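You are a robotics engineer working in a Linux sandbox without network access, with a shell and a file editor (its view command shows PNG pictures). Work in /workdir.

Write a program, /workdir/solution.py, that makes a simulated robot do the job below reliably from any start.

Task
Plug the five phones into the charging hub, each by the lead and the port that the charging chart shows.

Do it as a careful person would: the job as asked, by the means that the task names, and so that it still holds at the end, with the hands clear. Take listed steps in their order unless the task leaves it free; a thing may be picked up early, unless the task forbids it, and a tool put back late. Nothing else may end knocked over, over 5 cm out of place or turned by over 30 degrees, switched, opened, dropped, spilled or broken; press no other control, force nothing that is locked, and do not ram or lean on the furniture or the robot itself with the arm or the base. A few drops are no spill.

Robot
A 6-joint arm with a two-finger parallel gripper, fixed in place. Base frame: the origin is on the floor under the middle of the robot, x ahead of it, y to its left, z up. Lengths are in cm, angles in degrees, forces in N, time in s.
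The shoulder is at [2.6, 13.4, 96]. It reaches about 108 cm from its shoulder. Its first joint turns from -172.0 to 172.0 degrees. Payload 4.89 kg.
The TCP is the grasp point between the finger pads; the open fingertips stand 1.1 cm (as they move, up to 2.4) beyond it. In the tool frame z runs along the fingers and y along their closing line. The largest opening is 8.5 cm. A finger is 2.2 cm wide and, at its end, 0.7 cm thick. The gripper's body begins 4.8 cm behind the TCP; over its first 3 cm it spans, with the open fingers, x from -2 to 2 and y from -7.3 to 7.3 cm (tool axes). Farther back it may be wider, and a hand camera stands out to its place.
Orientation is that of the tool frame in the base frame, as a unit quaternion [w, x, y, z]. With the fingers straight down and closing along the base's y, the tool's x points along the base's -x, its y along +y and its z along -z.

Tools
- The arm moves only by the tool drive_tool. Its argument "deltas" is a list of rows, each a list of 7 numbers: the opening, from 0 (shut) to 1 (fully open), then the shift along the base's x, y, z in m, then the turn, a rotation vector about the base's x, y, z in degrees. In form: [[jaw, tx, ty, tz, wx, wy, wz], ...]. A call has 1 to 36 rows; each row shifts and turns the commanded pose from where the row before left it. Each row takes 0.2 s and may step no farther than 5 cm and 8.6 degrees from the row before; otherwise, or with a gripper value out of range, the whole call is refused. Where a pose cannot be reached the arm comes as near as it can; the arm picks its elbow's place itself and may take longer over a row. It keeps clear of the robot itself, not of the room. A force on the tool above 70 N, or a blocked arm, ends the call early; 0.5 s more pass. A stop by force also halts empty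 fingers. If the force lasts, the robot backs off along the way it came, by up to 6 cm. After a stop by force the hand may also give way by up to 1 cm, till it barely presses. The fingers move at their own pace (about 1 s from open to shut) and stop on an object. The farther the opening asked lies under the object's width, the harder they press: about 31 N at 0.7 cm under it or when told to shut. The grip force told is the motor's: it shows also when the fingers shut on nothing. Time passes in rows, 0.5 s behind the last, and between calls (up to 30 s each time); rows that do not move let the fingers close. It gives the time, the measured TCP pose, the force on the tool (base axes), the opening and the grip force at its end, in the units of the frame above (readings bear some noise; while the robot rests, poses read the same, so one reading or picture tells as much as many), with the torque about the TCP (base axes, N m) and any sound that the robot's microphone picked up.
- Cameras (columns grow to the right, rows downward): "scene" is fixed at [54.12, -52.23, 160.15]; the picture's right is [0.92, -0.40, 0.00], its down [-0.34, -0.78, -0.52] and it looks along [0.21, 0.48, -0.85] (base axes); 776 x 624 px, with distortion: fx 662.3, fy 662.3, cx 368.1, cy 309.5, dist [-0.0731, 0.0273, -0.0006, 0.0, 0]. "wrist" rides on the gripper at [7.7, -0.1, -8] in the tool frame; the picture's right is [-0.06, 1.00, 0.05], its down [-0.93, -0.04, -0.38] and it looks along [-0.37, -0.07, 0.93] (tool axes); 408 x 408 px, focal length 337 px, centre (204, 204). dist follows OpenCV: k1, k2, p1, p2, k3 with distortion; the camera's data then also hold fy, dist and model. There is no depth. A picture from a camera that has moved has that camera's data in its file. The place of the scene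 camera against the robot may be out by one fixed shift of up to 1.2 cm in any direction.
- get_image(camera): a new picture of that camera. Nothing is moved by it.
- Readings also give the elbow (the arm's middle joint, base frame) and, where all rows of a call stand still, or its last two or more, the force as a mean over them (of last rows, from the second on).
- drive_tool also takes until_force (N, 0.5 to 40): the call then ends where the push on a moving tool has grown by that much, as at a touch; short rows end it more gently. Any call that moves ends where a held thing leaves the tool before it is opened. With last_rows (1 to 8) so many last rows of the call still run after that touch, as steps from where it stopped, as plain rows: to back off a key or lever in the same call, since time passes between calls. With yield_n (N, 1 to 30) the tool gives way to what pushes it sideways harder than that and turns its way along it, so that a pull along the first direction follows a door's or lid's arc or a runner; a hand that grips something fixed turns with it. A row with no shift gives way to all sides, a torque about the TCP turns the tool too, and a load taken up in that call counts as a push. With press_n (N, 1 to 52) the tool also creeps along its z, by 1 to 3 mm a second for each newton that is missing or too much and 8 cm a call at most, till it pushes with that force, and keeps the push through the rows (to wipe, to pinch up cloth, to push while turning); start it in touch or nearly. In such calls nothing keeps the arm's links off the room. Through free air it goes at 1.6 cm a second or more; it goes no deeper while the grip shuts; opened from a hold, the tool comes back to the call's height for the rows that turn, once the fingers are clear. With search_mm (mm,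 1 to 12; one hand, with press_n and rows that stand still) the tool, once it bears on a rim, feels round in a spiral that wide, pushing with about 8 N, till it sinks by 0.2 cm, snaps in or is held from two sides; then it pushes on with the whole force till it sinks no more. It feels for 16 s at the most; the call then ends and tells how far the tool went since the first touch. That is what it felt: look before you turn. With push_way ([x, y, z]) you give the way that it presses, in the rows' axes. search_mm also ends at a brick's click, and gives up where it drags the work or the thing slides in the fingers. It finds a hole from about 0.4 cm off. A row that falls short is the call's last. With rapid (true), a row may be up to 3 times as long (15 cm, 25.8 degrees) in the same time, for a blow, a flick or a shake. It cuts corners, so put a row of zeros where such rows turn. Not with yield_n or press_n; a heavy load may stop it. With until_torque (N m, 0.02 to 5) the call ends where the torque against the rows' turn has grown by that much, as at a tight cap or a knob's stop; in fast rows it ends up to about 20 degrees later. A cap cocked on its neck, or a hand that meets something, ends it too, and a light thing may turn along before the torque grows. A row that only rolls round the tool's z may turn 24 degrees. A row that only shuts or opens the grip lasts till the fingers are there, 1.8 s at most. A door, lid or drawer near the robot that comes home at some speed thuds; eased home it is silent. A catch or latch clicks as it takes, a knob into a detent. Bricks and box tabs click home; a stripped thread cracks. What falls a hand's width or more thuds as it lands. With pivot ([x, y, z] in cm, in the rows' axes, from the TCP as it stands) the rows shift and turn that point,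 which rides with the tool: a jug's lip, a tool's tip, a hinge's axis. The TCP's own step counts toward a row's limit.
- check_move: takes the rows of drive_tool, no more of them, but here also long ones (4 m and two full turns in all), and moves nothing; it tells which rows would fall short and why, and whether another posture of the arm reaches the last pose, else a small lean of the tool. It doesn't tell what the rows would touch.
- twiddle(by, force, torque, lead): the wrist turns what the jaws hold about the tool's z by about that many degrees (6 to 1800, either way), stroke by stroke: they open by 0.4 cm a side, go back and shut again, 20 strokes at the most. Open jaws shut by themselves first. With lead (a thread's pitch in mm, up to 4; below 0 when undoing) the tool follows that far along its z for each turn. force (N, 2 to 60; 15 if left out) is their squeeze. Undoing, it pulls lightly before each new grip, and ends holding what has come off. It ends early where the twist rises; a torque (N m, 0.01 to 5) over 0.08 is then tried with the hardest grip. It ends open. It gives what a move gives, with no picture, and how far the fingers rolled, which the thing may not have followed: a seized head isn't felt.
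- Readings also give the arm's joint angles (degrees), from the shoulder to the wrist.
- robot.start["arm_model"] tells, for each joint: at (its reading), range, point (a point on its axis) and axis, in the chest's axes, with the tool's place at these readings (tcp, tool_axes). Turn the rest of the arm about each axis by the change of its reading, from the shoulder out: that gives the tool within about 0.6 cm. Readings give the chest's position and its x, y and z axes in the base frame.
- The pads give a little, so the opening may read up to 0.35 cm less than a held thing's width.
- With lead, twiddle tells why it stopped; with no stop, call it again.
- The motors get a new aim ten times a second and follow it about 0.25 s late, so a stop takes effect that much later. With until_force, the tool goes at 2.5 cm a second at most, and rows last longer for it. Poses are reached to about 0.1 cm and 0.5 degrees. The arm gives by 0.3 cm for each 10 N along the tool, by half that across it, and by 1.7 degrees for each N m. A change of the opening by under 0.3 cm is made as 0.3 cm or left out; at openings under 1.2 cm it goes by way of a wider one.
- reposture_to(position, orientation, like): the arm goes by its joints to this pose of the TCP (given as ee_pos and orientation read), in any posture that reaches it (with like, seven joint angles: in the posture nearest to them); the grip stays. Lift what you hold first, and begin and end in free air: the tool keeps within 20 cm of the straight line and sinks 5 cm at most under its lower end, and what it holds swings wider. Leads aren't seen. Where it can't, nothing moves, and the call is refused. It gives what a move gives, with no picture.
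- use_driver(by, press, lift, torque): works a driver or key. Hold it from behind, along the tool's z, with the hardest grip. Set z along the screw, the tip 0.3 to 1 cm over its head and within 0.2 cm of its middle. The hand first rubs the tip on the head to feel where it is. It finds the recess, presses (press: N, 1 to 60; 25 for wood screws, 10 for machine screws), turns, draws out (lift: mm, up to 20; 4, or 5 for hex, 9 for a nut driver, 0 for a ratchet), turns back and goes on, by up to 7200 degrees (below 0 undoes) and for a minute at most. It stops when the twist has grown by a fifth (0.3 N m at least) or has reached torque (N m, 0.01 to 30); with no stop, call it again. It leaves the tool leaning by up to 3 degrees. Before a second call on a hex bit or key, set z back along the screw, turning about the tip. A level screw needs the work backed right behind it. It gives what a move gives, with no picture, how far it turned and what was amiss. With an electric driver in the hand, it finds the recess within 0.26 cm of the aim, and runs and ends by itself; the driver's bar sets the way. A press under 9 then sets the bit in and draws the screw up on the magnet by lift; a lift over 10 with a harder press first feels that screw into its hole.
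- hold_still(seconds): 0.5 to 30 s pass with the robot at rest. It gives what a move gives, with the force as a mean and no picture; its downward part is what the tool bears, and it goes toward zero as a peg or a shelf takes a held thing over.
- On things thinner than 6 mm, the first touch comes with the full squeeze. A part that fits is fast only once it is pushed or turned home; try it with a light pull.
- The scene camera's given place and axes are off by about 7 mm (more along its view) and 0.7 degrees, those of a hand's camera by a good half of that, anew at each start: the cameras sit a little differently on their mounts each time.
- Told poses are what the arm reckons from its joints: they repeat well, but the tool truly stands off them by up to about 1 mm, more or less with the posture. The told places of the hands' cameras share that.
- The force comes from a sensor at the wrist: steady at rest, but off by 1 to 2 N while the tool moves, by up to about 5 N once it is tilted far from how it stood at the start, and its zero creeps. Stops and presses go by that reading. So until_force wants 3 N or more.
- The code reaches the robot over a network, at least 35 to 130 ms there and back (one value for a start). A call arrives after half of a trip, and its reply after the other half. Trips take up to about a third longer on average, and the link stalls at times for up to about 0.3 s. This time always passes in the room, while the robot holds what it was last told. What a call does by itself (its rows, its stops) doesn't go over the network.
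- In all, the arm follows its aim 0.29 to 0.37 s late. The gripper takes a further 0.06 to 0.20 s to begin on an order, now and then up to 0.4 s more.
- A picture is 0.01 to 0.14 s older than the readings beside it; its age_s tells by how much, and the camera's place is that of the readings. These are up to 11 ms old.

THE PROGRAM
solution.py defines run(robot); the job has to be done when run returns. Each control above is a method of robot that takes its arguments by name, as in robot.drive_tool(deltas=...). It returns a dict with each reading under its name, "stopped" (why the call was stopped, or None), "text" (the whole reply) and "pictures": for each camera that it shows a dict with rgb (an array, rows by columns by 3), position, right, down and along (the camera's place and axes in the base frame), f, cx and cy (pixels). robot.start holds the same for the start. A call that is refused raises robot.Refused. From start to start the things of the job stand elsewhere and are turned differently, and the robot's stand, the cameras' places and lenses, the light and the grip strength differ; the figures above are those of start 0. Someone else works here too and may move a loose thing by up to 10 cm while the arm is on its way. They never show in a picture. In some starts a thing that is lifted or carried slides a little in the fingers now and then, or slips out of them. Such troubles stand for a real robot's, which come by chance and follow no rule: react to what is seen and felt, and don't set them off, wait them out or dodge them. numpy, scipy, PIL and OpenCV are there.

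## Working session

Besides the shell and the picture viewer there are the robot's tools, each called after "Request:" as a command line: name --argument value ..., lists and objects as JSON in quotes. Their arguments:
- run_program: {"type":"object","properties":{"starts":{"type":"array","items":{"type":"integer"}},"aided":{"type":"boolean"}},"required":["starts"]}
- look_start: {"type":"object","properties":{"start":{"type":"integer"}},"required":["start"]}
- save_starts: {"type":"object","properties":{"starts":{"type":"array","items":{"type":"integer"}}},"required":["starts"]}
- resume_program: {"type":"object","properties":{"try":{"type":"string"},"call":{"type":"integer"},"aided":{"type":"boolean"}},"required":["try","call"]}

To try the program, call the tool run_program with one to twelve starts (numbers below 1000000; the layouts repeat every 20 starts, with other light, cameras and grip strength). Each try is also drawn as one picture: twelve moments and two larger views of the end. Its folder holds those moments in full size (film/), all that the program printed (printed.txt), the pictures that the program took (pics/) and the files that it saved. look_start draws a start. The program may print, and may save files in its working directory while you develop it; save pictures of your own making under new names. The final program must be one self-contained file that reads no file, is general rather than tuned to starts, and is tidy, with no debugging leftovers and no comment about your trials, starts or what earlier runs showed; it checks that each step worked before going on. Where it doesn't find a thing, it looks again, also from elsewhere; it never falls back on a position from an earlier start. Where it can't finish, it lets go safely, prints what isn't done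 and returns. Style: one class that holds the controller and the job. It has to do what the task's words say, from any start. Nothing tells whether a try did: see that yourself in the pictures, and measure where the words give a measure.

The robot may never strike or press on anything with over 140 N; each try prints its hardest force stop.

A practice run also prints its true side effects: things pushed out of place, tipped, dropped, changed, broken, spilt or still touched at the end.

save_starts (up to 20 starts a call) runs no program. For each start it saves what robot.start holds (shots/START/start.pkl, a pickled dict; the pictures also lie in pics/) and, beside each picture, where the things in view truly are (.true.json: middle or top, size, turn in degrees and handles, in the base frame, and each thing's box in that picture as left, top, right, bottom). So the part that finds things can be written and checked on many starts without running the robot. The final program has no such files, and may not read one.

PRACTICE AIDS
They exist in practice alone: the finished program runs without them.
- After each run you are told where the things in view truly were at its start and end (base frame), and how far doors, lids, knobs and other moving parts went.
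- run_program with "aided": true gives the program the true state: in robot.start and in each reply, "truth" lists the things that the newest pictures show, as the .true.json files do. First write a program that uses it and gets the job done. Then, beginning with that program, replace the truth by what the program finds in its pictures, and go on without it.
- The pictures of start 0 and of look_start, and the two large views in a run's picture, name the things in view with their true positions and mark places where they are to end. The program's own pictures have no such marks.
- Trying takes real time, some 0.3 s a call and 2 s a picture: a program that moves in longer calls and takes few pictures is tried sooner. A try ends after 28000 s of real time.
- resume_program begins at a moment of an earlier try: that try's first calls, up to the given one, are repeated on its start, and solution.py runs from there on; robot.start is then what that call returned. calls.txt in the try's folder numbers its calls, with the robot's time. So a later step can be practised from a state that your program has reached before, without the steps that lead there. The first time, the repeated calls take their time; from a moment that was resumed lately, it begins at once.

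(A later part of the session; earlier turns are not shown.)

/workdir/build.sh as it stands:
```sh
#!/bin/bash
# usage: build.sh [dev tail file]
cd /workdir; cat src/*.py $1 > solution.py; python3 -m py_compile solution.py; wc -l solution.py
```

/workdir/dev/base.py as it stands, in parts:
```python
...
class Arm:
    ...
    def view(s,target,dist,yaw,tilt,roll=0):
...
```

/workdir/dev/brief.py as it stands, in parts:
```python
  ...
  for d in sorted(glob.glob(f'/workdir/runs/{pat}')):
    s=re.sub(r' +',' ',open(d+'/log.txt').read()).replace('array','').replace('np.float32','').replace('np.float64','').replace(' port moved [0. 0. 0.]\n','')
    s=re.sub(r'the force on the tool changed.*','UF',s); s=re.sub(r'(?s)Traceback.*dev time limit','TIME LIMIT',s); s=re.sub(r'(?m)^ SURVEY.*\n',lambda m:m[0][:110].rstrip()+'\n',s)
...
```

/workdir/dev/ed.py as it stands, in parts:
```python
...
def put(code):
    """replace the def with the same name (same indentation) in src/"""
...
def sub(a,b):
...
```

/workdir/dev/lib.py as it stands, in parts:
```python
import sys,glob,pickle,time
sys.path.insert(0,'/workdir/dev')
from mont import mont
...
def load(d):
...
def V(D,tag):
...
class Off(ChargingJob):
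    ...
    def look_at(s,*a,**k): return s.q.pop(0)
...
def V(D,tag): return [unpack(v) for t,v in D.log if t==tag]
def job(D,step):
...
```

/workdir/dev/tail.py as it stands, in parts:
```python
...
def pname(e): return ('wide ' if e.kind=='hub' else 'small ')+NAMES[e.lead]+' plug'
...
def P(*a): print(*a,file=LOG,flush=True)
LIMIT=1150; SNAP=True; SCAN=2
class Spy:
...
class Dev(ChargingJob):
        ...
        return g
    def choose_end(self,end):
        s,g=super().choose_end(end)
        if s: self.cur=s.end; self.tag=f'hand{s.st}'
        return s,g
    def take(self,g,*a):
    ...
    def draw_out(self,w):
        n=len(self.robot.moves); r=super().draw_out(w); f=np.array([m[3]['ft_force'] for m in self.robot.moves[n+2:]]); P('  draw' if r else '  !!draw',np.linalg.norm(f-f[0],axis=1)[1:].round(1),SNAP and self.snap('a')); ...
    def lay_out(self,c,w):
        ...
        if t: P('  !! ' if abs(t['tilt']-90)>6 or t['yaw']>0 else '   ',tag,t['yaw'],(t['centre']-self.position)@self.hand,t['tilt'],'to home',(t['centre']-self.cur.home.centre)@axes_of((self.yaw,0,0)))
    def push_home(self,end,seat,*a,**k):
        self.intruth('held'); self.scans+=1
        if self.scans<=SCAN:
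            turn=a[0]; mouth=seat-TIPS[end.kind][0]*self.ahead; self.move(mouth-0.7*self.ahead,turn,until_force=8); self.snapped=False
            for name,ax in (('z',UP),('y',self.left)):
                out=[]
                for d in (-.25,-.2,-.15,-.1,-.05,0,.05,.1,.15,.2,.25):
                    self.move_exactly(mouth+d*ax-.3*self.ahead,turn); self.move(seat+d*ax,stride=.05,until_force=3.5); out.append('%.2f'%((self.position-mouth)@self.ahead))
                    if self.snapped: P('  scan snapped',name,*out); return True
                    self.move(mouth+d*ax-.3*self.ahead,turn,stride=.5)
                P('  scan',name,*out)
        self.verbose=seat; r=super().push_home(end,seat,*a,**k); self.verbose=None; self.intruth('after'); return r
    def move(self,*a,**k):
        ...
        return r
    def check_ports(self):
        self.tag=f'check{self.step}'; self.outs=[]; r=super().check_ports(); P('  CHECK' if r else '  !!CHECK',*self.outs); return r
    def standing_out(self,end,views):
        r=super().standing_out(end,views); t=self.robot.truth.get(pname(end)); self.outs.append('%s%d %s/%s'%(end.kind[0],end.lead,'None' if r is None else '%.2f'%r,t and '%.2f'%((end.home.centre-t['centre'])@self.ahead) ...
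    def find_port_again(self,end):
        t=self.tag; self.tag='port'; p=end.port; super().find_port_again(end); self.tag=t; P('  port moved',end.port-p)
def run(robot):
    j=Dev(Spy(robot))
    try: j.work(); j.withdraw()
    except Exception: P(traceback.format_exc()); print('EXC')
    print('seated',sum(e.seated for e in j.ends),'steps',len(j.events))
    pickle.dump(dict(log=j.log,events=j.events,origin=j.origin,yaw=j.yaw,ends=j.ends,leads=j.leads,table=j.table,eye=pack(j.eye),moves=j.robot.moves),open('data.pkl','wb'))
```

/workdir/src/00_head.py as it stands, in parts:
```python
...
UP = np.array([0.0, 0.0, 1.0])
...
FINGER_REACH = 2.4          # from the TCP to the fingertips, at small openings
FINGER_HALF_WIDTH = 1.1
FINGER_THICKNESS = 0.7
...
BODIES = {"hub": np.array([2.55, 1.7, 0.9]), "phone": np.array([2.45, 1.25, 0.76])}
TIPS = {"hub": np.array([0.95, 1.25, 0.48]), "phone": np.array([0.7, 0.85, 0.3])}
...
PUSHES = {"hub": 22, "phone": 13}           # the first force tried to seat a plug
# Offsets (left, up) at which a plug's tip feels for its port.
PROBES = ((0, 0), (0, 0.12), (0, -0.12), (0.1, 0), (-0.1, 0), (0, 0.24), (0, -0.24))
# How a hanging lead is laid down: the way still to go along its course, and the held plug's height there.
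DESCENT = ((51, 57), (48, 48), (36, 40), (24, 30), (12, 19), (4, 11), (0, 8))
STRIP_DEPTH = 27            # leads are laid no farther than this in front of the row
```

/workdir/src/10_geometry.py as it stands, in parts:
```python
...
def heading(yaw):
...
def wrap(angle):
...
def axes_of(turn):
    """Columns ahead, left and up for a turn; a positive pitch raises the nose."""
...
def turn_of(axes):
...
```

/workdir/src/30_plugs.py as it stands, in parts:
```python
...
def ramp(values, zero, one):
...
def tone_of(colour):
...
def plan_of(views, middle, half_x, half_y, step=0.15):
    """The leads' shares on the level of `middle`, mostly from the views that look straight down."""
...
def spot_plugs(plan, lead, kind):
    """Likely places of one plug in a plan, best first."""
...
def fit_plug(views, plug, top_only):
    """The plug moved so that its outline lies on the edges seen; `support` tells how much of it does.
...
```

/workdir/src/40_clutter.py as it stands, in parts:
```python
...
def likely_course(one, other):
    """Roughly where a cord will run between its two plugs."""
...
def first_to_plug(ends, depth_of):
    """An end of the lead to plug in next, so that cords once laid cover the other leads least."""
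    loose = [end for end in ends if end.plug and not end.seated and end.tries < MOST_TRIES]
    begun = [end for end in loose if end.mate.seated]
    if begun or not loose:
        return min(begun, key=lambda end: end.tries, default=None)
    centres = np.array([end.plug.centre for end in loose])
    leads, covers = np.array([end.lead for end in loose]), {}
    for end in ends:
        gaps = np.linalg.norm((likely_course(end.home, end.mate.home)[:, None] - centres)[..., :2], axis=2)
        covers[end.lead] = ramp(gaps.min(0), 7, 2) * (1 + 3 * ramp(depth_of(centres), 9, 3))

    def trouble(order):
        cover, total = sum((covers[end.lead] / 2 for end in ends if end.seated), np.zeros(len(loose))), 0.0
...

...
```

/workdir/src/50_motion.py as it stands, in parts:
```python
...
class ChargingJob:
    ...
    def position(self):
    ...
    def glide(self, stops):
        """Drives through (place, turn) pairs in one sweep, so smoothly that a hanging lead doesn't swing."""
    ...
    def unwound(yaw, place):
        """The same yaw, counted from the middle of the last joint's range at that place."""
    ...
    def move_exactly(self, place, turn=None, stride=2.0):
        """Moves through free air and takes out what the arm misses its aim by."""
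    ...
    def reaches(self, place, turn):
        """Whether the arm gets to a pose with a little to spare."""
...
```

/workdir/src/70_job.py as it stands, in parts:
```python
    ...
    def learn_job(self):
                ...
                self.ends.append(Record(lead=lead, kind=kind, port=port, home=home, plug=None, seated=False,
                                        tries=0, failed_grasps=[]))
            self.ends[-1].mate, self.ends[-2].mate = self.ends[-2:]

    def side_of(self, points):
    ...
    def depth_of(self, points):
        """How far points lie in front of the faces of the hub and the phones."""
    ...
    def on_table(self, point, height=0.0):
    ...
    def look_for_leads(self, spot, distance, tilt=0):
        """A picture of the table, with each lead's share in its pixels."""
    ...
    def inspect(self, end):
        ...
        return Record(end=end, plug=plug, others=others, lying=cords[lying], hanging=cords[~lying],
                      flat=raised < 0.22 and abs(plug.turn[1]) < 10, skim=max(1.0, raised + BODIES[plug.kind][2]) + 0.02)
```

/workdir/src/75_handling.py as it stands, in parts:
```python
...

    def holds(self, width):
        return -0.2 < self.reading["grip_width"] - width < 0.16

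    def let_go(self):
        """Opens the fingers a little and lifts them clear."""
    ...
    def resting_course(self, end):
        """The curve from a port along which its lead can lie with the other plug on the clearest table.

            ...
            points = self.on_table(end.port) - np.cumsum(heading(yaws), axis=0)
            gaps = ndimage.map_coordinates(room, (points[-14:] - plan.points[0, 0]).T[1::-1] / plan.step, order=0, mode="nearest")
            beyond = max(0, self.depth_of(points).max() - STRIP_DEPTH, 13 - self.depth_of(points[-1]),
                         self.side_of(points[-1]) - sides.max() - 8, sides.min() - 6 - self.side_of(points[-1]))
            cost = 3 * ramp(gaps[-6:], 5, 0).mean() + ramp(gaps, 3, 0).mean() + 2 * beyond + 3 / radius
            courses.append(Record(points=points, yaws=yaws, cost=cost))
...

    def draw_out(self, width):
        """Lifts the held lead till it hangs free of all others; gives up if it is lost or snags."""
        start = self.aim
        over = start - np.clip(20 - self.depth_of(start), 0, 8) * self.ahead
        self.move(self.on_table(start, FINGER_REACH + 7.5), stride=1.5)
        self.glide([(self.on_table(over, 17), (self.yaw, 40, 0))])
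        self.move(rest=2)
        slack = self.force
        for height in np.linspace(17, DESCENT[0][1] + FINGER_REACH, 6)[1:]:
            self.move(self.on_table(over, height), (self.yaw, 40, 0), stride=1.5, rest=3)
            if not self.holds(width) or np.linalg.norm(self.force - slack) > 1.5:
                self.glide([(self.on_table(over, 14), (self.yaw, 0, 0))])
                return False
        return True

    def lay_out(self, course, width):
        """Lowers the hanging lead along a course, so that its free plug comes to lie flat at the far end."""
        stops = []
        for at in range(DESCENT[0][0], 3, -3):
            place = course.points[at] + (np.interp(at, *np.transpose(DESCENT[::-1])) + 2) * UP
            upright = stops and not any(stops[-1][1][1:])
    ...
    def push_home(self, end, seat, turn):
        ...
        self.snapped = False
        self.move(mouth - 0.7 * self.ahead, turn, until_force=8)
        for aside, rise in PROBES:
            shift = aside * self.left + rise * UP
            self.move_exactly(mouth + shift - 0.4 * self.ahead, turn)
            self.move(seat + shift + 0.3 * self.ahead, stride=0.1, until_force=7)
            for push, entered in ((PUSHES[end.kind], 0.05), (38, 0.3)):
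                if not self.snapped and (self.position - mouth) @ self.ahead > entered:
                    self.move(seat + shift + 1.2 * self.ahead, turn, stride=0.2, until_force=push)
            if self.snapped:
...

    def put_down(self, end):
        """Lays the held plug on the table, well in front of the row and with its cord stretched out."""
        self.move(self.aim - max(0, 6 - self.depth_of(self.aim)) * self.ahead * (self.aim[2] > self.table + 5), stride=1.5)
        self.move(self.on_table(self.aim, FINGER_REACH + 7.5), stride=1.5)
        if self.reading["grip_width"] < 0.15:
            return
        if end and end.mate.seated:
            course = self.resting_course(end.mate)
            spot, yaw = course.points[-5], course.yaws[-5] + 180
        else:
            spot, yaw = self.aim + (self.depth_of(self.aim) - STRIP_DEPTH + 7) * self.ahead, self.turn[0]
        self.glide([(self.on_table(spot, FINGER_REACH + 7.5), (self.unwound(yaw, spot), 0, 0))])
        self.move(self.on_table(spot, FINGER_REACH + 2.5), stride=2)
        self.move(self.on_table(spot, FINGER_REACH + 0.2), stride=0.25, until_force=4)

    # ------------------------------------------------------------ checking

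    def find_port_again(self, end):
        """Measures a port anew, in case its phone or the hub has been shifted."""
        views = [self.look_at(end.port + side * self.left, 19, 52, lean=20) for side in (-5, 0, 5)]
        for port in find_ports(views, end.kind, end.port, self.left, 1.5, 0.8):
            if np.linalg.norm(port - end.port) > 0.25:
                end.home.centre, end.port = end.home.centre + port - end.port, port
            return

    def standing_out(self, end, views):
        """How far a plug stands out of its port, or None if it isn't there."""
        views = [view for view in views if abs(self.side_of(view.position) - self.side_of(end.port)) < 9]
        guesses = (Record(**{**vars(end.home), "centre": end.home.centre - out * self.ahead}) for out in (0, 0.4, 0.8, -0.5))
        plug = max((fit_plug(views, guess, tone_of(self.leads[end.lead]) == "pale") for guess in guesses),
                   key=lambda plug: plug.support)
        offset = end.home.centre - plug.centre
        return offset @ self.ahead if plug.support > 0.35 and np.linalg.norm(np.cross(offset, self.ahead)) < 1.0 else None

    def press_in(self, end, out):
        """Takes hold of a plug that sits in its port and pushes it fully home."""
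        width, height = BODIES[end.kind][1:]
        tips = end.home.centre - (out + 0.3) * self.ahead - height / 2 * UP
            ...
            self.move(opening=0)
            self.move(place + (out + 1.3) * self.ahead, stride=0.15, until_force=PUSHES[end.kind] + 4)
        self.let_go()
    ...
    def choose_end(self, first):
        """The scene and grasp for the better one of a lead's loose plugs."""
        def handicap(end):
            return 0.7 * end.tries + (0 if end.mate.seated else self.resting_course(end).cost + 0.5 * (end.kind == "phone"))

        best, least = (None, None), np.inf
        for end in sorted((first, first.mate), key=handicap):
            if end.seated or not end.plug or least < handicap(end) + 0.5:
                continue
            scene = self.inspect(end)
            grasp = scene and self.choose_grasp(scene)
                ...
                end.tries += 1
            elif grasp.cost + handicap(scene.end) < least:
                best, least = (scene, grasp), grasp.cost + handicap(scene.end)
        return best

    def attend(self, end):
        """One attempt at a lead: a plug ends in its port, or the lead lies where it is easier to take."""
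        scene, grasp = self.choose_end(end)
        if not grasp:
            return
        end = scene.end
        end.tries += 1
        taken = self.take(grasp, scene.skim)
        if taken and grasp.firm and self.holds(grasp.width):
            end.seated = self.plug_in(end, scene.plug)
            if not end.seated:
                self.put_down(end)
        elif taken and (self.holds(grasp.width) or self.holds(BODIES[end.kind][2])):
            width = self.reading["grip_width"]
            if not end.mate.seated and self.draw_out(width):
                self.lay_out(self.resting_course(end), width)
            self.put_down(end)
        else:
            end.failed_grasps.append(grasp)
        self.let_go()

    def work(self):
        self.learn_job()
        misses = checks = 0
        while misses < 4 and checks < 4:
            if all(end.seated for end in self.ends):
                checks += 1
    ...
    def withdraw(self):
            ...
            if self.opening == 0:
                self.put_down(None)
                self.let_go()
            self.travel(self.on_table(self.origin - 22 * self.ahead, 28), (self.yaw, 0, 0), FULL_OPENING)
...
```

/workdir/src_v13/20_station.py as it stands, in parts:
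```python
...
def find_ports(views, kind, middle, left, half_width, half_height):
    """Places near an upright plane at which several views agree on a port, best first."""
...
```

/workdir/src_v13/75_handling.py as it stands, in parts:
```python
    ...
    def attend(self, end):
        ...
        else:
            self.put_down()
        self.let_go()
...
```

View /workdir/my/m.png

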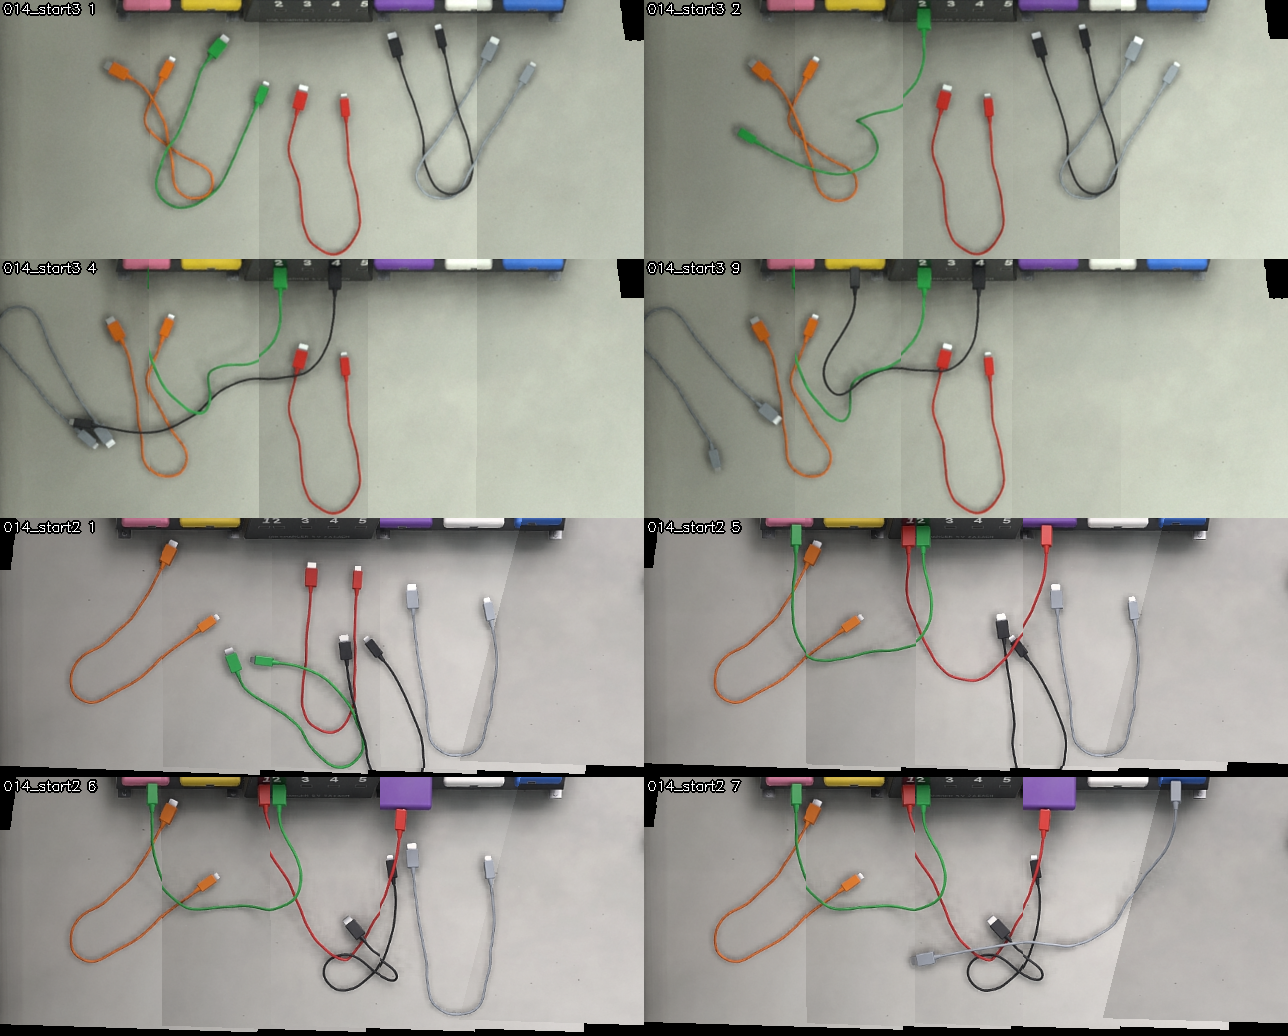

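```bash
cd /workdir && python3 dev/brief.py 014_start16 014_start5 014_start7 014_start8 014_start10 014_start11 | grep -v "^ scan\|^ draw\|^ SURVEY" | cut -c1-620; grep -h "moved.*plug" runs/014*/log.txt | tr '\n' ';'
```

```text
===== 014_start16 t 71.6 origin [ 72.11 -12.19 77.36] yaw -0.51 sides [7, -14, steps 10
#2 t=342 call=265 green
 21 wide green plug side -4.7 depth 20.2 yaw -60 
 fit z 0.34 [-59. -3. 7.] sup 0.91 sw -0.02 (([ 0.02, -0.02, -0.08]), 0, 90) | shift -0.20 skew 0 pitch 0 open 2.50 cost 0.0 
 take wide green plug True w 1.68 F 32.0 tips 0.11 dtable -0.03
 held -91.0 [ 0.15 0.01 -2.06] 90 to home [-1.67 -0.03 3.64]
 7 [-0.9 0.02 -0.01] [-0.4, -0.2, 2.8] | 7 [-0.68 -0.01 0.12] [-0.6, 0.2, 0.7] | 22 [-0.14 -0.01 0.11] [-1.3, -0.2, 0.3] | 38 [ 0.11 -0.01 0.06] [-37.1, -0.4, 6.4] snap w 1.68
 after -90.0 [ 0.05 -0.01 -2.08] 87 to home [-0.07 -0.02 0.04]
 MOVE False 423 [70.8, -8.69, 79.48] [-0.7, -0.1, 0.9] None 
 MOVE False 424 [71.89, -8.67, 84.69] [0.1, -0.3, 0.5] None
#4 t=683 call=516 red
 41 small red plug side -32.5 depth 17.3 yaw -98 
 fit z 0.74 [-97. 0. -16.] sup 0.85 sw 0.02 (([-0.03, -0.17, 0.08]), 1, 89) | shift -0.20 skew 0 pitch 0 open 2.05 cost 4.0 LOOSE
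 take small red plug True w 1.36 F 31.8 tips 0.08 dtable 0.06
 MOVE False 546 [49.02, -42.85, 75.93] [-0.9, -0.4, 2.1] None row 10: UF
 NOT SEATED
#5 t=738 call=563 red
 51 small red plug side -30.7 depth 22.7 yaw -112 
 fit z 0.61 [-111. 2. -1.] sup 0.89 sw 0.04 (([ 0.01, -0.13, 0.01]), -1, 85) | shift 0.60 skew 0 pitch 0 open 2.05 cost 4.0 LOOSE
 take small red plug True w 1.32 F 31.6 tips 0.07 dtable -0.01
 NOT SEATED
#6 t=798 call=611 red
 61 small red plug side -31.9 depth 16.9 yaw -98 
 fit z 0.50 [-99. -9. 0.] sup 0.89 sw 0.04 (([ 0.03, -0.14, -0.01]), 0, 83) | shift 0.00 skew 0 pitch 0 open 2.05 cost 0.4 
 take small red plug True w 1.32 F 31.8 tips 0.09 dtable -0.01
 !! held -91.0 [-0.08 -0.02 -1.95] 83 to home [-1.4 0.09 3.36]
 7 [-0.79 0.06 0.07] [1.1, -1.0, 3.0] | 7 [-0.39 0.02 0.07] [-1.6, -0.2, 0.1] | 13 [-0.24 0.01 0.05] [-0.1, -0.1, -0.2] | 38 [ 0.01 -0.01 0.07] [-34.8, 0.0, 3.1] snap w 1.32
 !! after -91.0 [-0.13 0. -1.92] 82 to home [-0.19 0. 0.26]
 MOVE False 655 [70.56, -26.02, 79.91] [-0.1, 0.1, 1.4] None 
 MOVE False 658 [63.3, -48.59, 100.58] [-0.4, -0.7, 0.9] None
===== 014_start5 t 67.3 origin [86.78 1. 77.49] yaw -3.25 sides [7, -15, 3, 2 steps 9
#4 t=677 call=513 red
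 41 small red plug side -29.2 depth 13.9 yaw -90 
 fit z 0.52 [-88. -6. -7.] sup 0.93 sw -0.05 (([-0.05, 0.06, 0.01]), 1, 84) | shift -0.20 skew 0 pitch 0 open 2.05 cost 0.0 
 take small red plug True w 1.2 F 37.8 tips 0.09 dtable 0.01
 held -93.0 [ 0.26 -0.1 -1.99] 84 to home [-1.35 -0.03 3.78]
 7 [-0.75 -0.01 0.09] [0.6, -0.5, 2.1] | 7 [-0.4 -0.01 0.13] [0.6, -0.6, -0.2] | 13 [-0.17 -0.04 0.1 ] [0.4, -0.1, -0.2] | 38 [ 0.02 -0.05 0.12] [-4.2, 1.3, 3.0] snap w 1.2
 !! after -93.0 [ 0.21 -0.1 -1.94] 83 to home [-0.04 -0.15 0.28]
#9 t=1070 call=834 black
 91 wide black plug side -17.2 depth 9.1 yaw -15 
 fit z 0.33 [-14. -3. -2.] sup 0.82 sw -0.02 (([-0.07, 0.16, -0.16]), 0, 90) | shift -3.47 skew 2 pitch 0 open 1.25 cost 4.3 LOOSE
 92 small black plug side -19.2 depth 8.1 yaw -8 
 fit z 0.27 [-13. -5. -1.] sup 0.83 sw -0.04 (([ 0.09, 0.09, -0.12]), 0, 90) | shift -4.17 skew -2 pitch 0 open 1.25 cost 4.8 LOOSE
 take wide black plug True w 0.28 F 37.9 tips 0.11 dtable 0.01
 NOT SEATED
 laid cost 0.1 bend -120 side 30 depth 21 off [ 8.7 -1. 0.4] yaw 48 90 h 0.8
TIME LIMIT
===== 014_start7 t 62.0 origin [79.58 -1.98 77.06] yaw -6.31 sides [7, -14, 4 steps 10
#9 t=981 call=809 orange
 91 wide orange plug side 22.8 depth 14.6 yaw -22 
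 fit z 0.37 [-24. -1. 3.] sup 0.77 sw 0.01 (([ 0. , 0.03, -0.03]), 1, 90) | shift -0.20 skew 0 pitch 0 open 2.50 cost 1.6 SWEEP
 92 small orange plug side 26.0 depth 10.2 yaw 22 
 fit z 0.55 [ 23. -10. 2.] sup 0.91 sw -0.01 (([ 0.05, 0.05, -0.05]), 0, 82) | shift -0.20 skew 0 pitch 0 open 2.05 cost 0.0 
 take small orange plug True w 1.25 F 28.9 tips 0.12 dtable 0.00
 !! held -97.0 [ 0.08 0.04 -1.98] 82 to home [-1.29 0.1 3.53]
 7 [-0.33 -0.01 0.04] [-0.4, -0.6, -0.2] | 13 [-0.16 -0.01 0.05] [-0.3, -0.7, -0.1] | 38 [ 0.3 -0. -0.14] [-28.8, 3.1, 4.9] snap w 1.25
 after -96.0 [-0.2 0.03 -1.87] 87 to home [-0.07 0.04 0.13]
 MOVE False 874 [76.3, -24.76, 79.17] [-0.1, -0.5, 0.1] None 
 MOVE False 875 [76.97, -24.85, 84.37] [-5.3, 0.7, 0.5] None 
 laid cost 0.1 bend -90 side 13 depth 25 off [6.4 0.8 0.4] yaw -6 90 h 0.9
===== 014_start8 t 69.3 origin [74.41 -5.81 77.74] yaw -1.71 sides [7, -14, 3 steps 9
===== 014_start10 t 63.3 origin [73.72 -2.22 78.13] yaw 0.37 sides [7, -15, 4, steps 10
===== 014_start11 t 69.5 origin [84.31 -0.52 77.29] yaw 0.78 sides [7, -14, 4, steps 9
#1 t=81 call=92 red
 11 wide red plug side -1.3 depth 7.3 yaw 15 
 fit z 0.52 [14. -3. -4.] sup 0.91 sw -0.04 (([-0.04, -0.02, 0.02]), 0, 90) | shift -0.20 skew 0 pitch 0 open 2.50 cost 0.0 
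 take wide red plug True w 1.68 F 33.6 tips 0.10 dtable 0.04
 held -89.0 [ 0.21 0.04 -2.06] 92 to home [-1.53 -0.15 3.6 ]
 7 [-0.9 0.02 -0.05] [-0.8, -0.2, -0.8] | 7 [-0.96 -0.02 0.22] [0.3, 0.0, 1.7] | 7 [-0.91 0.01 -0.13] [0.3, -0.1, 0.2] | 7 [-0.95 0.12 -0. ] [-0.1, 0.5, -0.5] | 7 [-0.89 -0.1 0.06] [-0.2, 0.4, -0.5] | 22 [-0.88 -0.1 0.08] [-2.1, -0.1, 1.7] | 7 [-0.52 0. 0.25] [2.5, -0.8, -0.4] | 22 [-0.03 -0.01 0.27] [-0.3, 0.6, -0.6] snap w 1.68
 after -89.0 [ 0.2 0.03 -2.22] 89 to home [-0.03 0.03 0.1 ]
 moved small black plug 8.1 90
 laid cost 0.1 bend 90 side -29 depth 25 off [ 2.4 -2. 0.4] yaw -13 90 h 0.8
#4 t=669 call=535 green
 41 wide green plug side -12.6 depth 26.3 yaw -105 
 fit z 0.45 [-102. 1. 1.] sup 0.88 sw -0.05 (([-0.05, -0.01, -0.01]), 0, 90) | shift -0.20 skew 0 pitch 0 open 2.50 cost 0.0 
 take wide green plug True w 1.68 F 33.7 tips 0.11 dtable -0.02
 held -89.0 [ 0.12 0.05 -2.28] 89 to home [-1.68 0.16 3.4 ]
 7 [-0.76 -0.04 0.09] [0.0, 0.0, 0.6] | 22 [-0.76 -0.03 0.08] [-1.7, 0.5, 1.7] | 7 [-0.83 0.03 0.26] [0.3, 0.3, 2.3] | 22 [ 0.12 -0.01 0.26] [-0.9, 0.4, 2.4] snap w 1.68
 after -89.0 [ 0.08 0.03 -2.22] 89 to home [0.02 0.03 0.1 ]
#6 t=838 call=662 black
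 61 small black plug side 29.6 depth 22.9 yaw 82 
 fit z 0.31 [78. -2. -2.] sup 0.81 sw 0.01 (([ 0.03, 0.18, -0.05]), 0, 90) | shift -0.20 skew 0 pitch 0 open 2.05 cost 0.0 
 take small black plug True w 1.33 F 33.5 tips 0.06 dtable 0.02
 held -89.0 [ 0.04 -0.01 -2.21] 91 to home [-1.5 -0.1 3.17]
 7 [-0.75 -0.03 0.07] [0.9, 0.8, 1.8] | 7 [-0.34 -0.03 0.06] [0.9, 0.8, -1.3] | 13 [ 0.13 -0.01 0.07] [0.0, 0.6, 0.2] snap w 1.33
 after -89.0 [ 0.04 -0. -2.18] 90 to home [-0.1 -0.02 -0.03]
#7 t=904 call=721 grey
 71 wide grey plug side -27.3 depth 6.0 yaw -22 
 fit z 0.32 [-20. -3. -2.] sup 0.90 sw 0.01 (([-0.04, 0.04, -0.12]), 0, 90) | shift -0.20 skew 0 pitch 0 open 2.50 cost 0.0 
 take wide grey plug True w 1.68 F 33.9 tips 0.06 dtable -0.04
 !! held -89.0 [ 0.24 0.03 -2.15] 99 to home [-1.84 0.16 3.52]
 7 [-0.63 -0.01 -0.13] [-0.2, 1.0, 0.1] | 22 [-0.61 -0.01 -0.11] [-0.3, 0.6, -0.7] | 38 [-0.53 -0.03 -0.08] [-2.4, 0.9, 1.4] | 7 [-0.83 -0.02 -0.06] [1.1, 0.6, -3.2] | 22 [-0.16 -0.01 0.04] [4.9, 0.2, -4.6] | 38 [ 0.08 -0. 0.08] [-29.7, -0.1, 0.7] snap w 1.68
 after -89.0 [ 0.17 0.04 -2.17] 95 to home [-0.04 0.04 -0.08]
 MOVE False 783 [82.9, -0.55, 79.3] [0.5, 0.2, -0.1] None 
 MOVE False 784 [83.78, -0.51, 84.74] [0.6, 0.4, 0.0] None 
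 laid cost 0.1 bend 90 side -36 depth 25 off [ 3. -0.4 0.4] yaw -14 90 h 0.8
#9 t=1070 call=851 orange
 91 wide orange plug side 27.1 depth 10.3 yaw -82 !!TWIN
 fit z 0.43 [-79. 5. 5.] sup 0.89 sw 0.03 (([-0.01, -0.14, 0.07]), 0, 90) | shift -0.20 skew 0 pitch 0 open 2.05 cost 0.0 
 take small orange plug True w 1.33 F 33.7 tips 0.09 dtable 0.03
 held -89.0 [ 0.17 0.05 -2.16] 94 to home [-1.56 0.14 3.14]
 7 [-0.55 -0.06 -0. ] [0.1, 1.4, -0.9] | 13 [-0.13 -0.02 0.02] [-1.6, 0.7, 0.2] snap w 1.33
 after -89.0 [ 0.2 0.03 -2.19] 94 to home [-0.16 0.03 -0.06]
 laid cost 0.1 bend -90 side 13 depth 25 off [ 3.8 -0.4 0.4] yaw -1 90 h 0.9
TIME LIMIT
  moved small red plug 3.0 90;  moved small black plug 8.1 90;  moved wide black plug 3.6 90;  moved wide grey plug 57.8 90;  moved small grey plug 64.6 90;  moved wide black plug 6.7 90;
```

```bash
cd /workdir && cat > /tmp/e.py <<'EOF'
import sys; sys.path.insert(0,'/workdir/dev')
from ed import *
sub('''PROBES = ((0, 0), (0, 0.12), (0, -0.12), (0.1, 0), (-0.1, 0), (0, 0.24), (0, -0.24))''',
'''PROBES = ((0, 0), (0, 0.12), (0, -0.12), (0, 0.24), (0.1, 0.05), (-0.1, 0.05), (0, -0.24), (0, 0.38))''')
sub('''    centres = np.array([end.plug.centre for end in loose])
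''','''    centres = np.array([end.plug.centre for end in loose])
    necks = centres - 3.5 * heading([end.plug.turn[0] for end in loose])
''')
sub('''        gaps = np.linalg.norm((likely_course(end.home, end.mate.home)[:, None] - centres)[..., :2], axis=2)
        covers[end.lead] = ramp(gaps.min(0), 7, 2) * (1 + 3 * ramp(depth_of(centres), 9, 3))
''','''        gaps = np.linalg.norm((likely_course(end.home, end.mate.home)[:, None, None] - [centres, necks])[..., :2], axis=3)
        covers[end.lead] = ramp(gaps.min((0, 1)), 7, 2) * (1 + 3 * ramp(depth_of(centres), 9, 3))
''')
sub('flat=raised < 0.22 and abs(plug.turn[1]) < 10','flat=raised < 0.3 and abs(plug.turn[1]) < 12')
put('''
    def holds(self, width):
        return max(width - 0.25, 0.1) < self.reading["grip_width"] < width + 0.16
''')
sub('''(points[-14:] - plan.points[0, 0])''','''(points[-22:] - plan.points[0, 0])''')
sub('''3 * ramp(gaps[-6:], 5, 0).mean() + ramp(gaps, 3, 0).mean()''','''3 * ramp(gaps[-9:], 5, 0).mean() + 2 * ramp(gaps, 2.5, 0).mean()''')
put('''
    def draw_out(self, width):
        """Lifts the held lead till it hangs free of all others; puts it back if it snags.

        The plug is tipped nose up early, so that cords lying across its own slide off.
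        """
        start, turn = self.aim, self.turn
        over = self.on_table(start + np.clip(self.depth_of(start) - 6, 0, 5) * self.ahead)
        self.move(self.on_table(start, CARRY_HEIGHT), stride=1.5)
        steep = self.yaw, next((pitch for pitch in (68, 55, 40) if self.reaches(over + 15 * UP, (self.yaw, pitch, 0))), 25), 0
        self.glide([(over + 15 * UP, steep)])
        self.move(rest=4)
        slack = self.force
        for height in (19, 24, 30, 38, 48, DESCENT[0][1] + FINGER_REACH):
            self.move(over + height * UP, steep, stride=1.5, rest=3)
            if not self.holds(width) or np.linalg.norm(self.force - slack) > 2.2:
                self.glide([(over + 15 * UP, steep), (self.on_table(start, CARRY_HEIGHT), turn)])
                return False
        return True
''')
sub('''FINGER_HALF_WIDTH = 1.1''','''CARRY_HEIGHT = 9.9          # of the TCP over the table
FINGER_HALF_WIDTH = 1.1''')
sub('''    def push_home(''','''    def press(self, place, turn, force):
        """Pushes towards a place with up to a force, and eases off again."""
        if self.move(place, turn, stride=0.2, until_force=force):
            self.move(self.position)

    def push_home(''')
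sub('''                    self.move(seat + shift + 1.2 * self.ahead, turn, stride=0.2, until_force=push)''',
'''                    self.press(seat + shift + (0.5 + push / 30) * self.ahead, turn, push)''')
sub('(38, 0.3)','(40, 0.3)')
put('''
    def plug_in(self, end, held, turn):
        """Takes the plug in the fingers, with its middle at `held`, to its port and seats it."""
        width, seat = self.reading["grip_width"], end.home.centre - axes_of(turn) @ held
        above = self.on_table(seat - (TIPS[end.kind][0] + 0.7 + end.slid) * self.ahead, CARRY_HEIGHT)
        if end.mate.seated:
            self.move(self.on_table(self.aim, CARRY_HEIGHT), stride=1.5)
        self.glide([(above - 7 * self.ahead, turn)] * end.mate.seated + [(above, turn)])
        if not self.holds(width):
            return False
        self.move([*above[:2], seat[2]], turn, until_force=8)
        return self.position[2] < seat[2] + 0.3 and self.push_home(end, seat, turn)
''')
sub('''        self.move(mouth - 0.7 * self.ahead, turn, until_force=8)
''','')
sub('''            self.move_exactly(mouth + shift - 0.4 * self.ahead, turn)
            self.move(seat + shift + 0.3 * self.ahead, stride=0.1, until_force=7)
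''','''            self.move_exactly(mouth + shift - (0.4 + end.slid) * self.ahead, turn)
            self.move(seat + shift + 0.3 * self.ahead, stride=0.1, until_force=7)
            end.slid = 0
''')
sub('tries=0, failed','tries=0, slid=0, failed')
put('''
    def put_down(self, end):
        """Takes the held plug well out in front of the row, with its cord stretched if the other end is fast."""
        if self.aim[2] > self.table + 5:
            self.move(self.aim - max(0, 5 - self.depth_of(self.aim)) * self.ahead, stride=1.5)
        self.move(self.on_table(self.aim, CARRY_HEIGHT), stride=1.5)
        spot, yaw = self.aim + (self.depth_of(self.aim) - STRIP_DEPTH + 5) * self.ahead, self.turn[0]
        if end.mate.seated:
            course = self.resting_course(end.mate)
            spot, yaw = course.points[-6], course.yaws[-6] + 180
        self.glide([(self.on_table(spot, CARRY_HEIGHT), (self.unwound(yaw, spot), 0, 0))])

    def put_down(self):
        """Lowers what the fingers hold to the table and lets go."""
        if self.reading["grip_width"] > 0.1:
            self.move(self.on_table(self.aim, FINGER_REACH + 2.5), until_force=8)
            self.move(self.on_table(self.aim, FINGER_REACH + 0.2), stride=0.25, until_force=4)
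        self.let_go()
''')
sub('def put_down(self, end):','def carry_off(self, end):')
sub('self.put_down(None)\n                self.let_go()','self.put_down()')
put('''
    def find_port_again(self, end):
        """Measures a port anew, in case its phone has slid forward or it has been shifted."""
        views = [self.look_at(end.port + side * self.left, 21, 52, lean=20) for side in (-5, 0, 5)]
        for forward in (0, 2, 4):
            for port in find_ports(views, end.kind, end.port - forward * self.ahead, self.left, 1.5, 1.0):
                end.slid = max(0, (end.port - port) @ self.ahead)
                shift = port + end.slid * self.ahead - end.port
                if np.linalg.norm(shift) > 0.25:
                    end.home.centre, end.port = end.home.centre + shift, end.port + shift
                return
''')
put('''
    def standing_out(self, end, views):
        """How far a plug stands before its home, or None if it isn't seen there."""
        def astray(plug):
            return np.linalg.norm(np.cross(end.home.centre - plug.centre, self.ahead)) > 1 or abs(wrap(plug.turn[0] - self.yaw)) > 25

        views = [view for view in views if abs(self.side_of(view.position) - self.side_of(end.port)) < 9]
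        guesses = spot_plugs(plan_of(views, end.home.centre - 2 * self.ahead, 7, 4), end.lead, end.kind)
        plug = max((fit_plug(views, guess, tone_of(self.leads[end.lead]) == "pale")
                    for guess in [end.home] + guesses if not astray(guess)), key=lambda plug: plug.support)
        return None if plug.support < 0.35 or astray(plug) else (end.home.centre - plug.centre) @ self.ahead
''')
put('''
    def check_ports(self):
        """Looks at each plug that was seated and mends what it can; tells whether nothing was amiss."""
        seated = [end for end in self.ends if end.seated]
        sides = self.side_of(np.array([end.port for end in self.ends]))
        stops = [side for side in np.linspace(sides.min() - 3.5, sides.max() + 3.5, 10)
                 if any(abs(side - self.side_of(end.port)) < 7.5 for end in seated)]
        views = [self.look_for_leads(self.on_table(self.origin - 3 * self.ahead + side * self.left), 25) for side in stops]
        outs = [self.standing_out(end, views) for end in seated]
        popped, self.popped = self.popped, False
        allowed = min(0.25, max(outs, default=0)) if popped and None not in outs else 0.25
        for end, out in zip(seated, outs):
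            if out is None and popped:
                end.seated = False
                self.find_port_again(end)
            elif out is not None and out >= allowed:
                self.press_in(end, out)
        return not popped and all(out is None or out < allowed for out in outs)
''')
sub('''            self.move(place + (out + 1.3) * self.ahead, stride=0.15, until_force=PUSHES[end.kind] + 4)''',
'''            self.press(place + (out + 1.3) * self.ahead, turn, PUSHES[end.kind] + 4)''')
sub('''        def handicap(end):
            return 0.7 * end.tries + (0 if end.mate.seated else self.resting_course(end).cost + 0.5 * (end.kind == "phone"))

        best, least = (None, None), np.inf
        for end in sorted((first, first.mate), key=handicap):
            if end.seated or not end.plug or least < handicap(end) + 0.5:
                continue
''','''        best, least = (None, None), np.inf
        for end in sorted((end for end in (first, first.mate) if end.plug and not end.seated), key=self.handicap):
            if least < self.handicap(end) + 0.5:
                break
''')
sub('''grasp.cost + handicap(scene.end) < least:
                best, least = (scene, grasp), grasp.cost + handicap(scene.end)''','''grasp.cost + self.handicap(end) < least:
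                best, least = (scene, grasp), grasp.cost + self.handicap(end)''')
sub('''    def choose_end(''','''    def handicap(self, end):
        """What speaks against drawing a lead out by this end: failed tries, little room, laid cords across its neck."""
        neck = ((end.plug.cord - self.plan.points[0, 0]) / self.plan.step).T[1::-1]
        crossed = any(ndimage.map_coordinates(self.plan.shares[other.lead], neck, order=1).max() > 0.5
                      for other in self.ends if other.seated)
        return 1.2 * end.tries + self.resting_course(end).cost + 2.5 * crossed + 0.5 * (end.kind == "phone")

    def choose_end(''')
put('''
    def attend(self, end):
        """One attempt at a lead: a plug ends in its port, or the lead lies where it is easier to take."""
        scene, grasp = self.choose_end(end)
        if not grasp:
            return
        end = scene.end
        end.tries += 1
        on_edge = [size[2] for size in BODIES.values()]
        if not (self.take(grasp, scene.skim) and any(map(self.holds, [grasp.width] + on_edge))):
            end.failed_grasps.append(grasp)
            self.let_go()
            return
        width, turn = self.reading["grip_width"], (self.yaw, turn_of(self.hand)[1], 0)
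        held = (self.on_table(scene.plug.centre, BODIES[end.kind][2] / 2) - self.position) @ self.hand * [1, 0, 1]
        firm = grasp.firm and self.holds(grasp.width)
        if end.mate.seated or self.draw_out(width) and self.lay_out(self.resting_course(end), width):
            if firm and self.plug_in(end, held, turn):
                end.seated = True
                self.let_go()
                return
            self.carry_off(end)
        self.put_down()
        if firm:
            self.find_port_again(end)
''')
s=open('/workdir/dev/tail.py').read()
s=s.replace("LIMIT=1150; SNAP=True; SCAN=2","LIMIT=1600; SNAP=False; SCAN=0").replace("'  !!draw',","'  !!draw',round(self.turn[1]),")
open('/workdir/dev/tail.py','w').write(s)
EOF
python3 /tmp/e.py && ./build.sh dev/tail.py && grep -n "FINGER_REACH + 7.5" src/*; cat > dev/t5.py <<'EOF'
from lib import *
for r,st in (('013_start3',11),('013_start2',10),('013_start7',14),('014_start10',10)):
    D=load(r); j,ev,end=job(D,D.events[-1].step); j.q=V(D,f'check{st}')
    vs=[j.look_for_leads(None,25) for _ in range(len(j.q))][:10]; T={}
    for v in vs: T.update(v.truth)
    print(r,[(None if o is None else round(o,2),round((e.home.centre-T[pname(e.lead,e.kind)]['centre'])@j.ahead,2)) for e in j.ends if pname(e.lead,e.kind) in T for o in [j.standing_out(e,vs)]])
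EOF
python3 dev/t5.py | sed 's/np.float64//g'
```

```text
1429 solution.py
013_start3 [((0.08), (-0.02)), ((0.12), (0.19)), ((0.2), (0.16)), ((0.09), (0.1)), ((0.05), (0.06)), ((4.78), (4.07)), ((0.12), (0.03)), ((0.1), (0.14)), ((0.21), (0.12)), ((0.08), (0.09))]
013_start2 [((0.02), (0.0)), ((0.31), (0.43)), ((0.02), (0.04)), ((0.06), (0.16)), ((-0.04), (-0.02)), ((-0.08), (0.18)), ((0.02), (0.03)), (None, (7.01)), ((0.0), (-0.03)), ((0.03), (0.17))]
013_start7 [((0.1), (0.06)), ((2.15), (2.36)), ((0.04), (-0.03)), (None, (8.58)), ((-0.02), (-0.01)), ((-0.07), (0.02)), ((0.02), (0.02)), (None, (8.27)), ((0.08), (0.03)), (None, (9.19))]
014_start10 [((0.04), (0.0)), ((-0.09), (0.15)), ((0.04), (0.02)), ((-0.09), (0.09)), ((0.0), (0.05)), ((-0.19), (0.15)), ((0.01), (0.07)), ((-0.06), (0.06)), ((0.04), (0.09)), ((-0.09), (0.1))]
```

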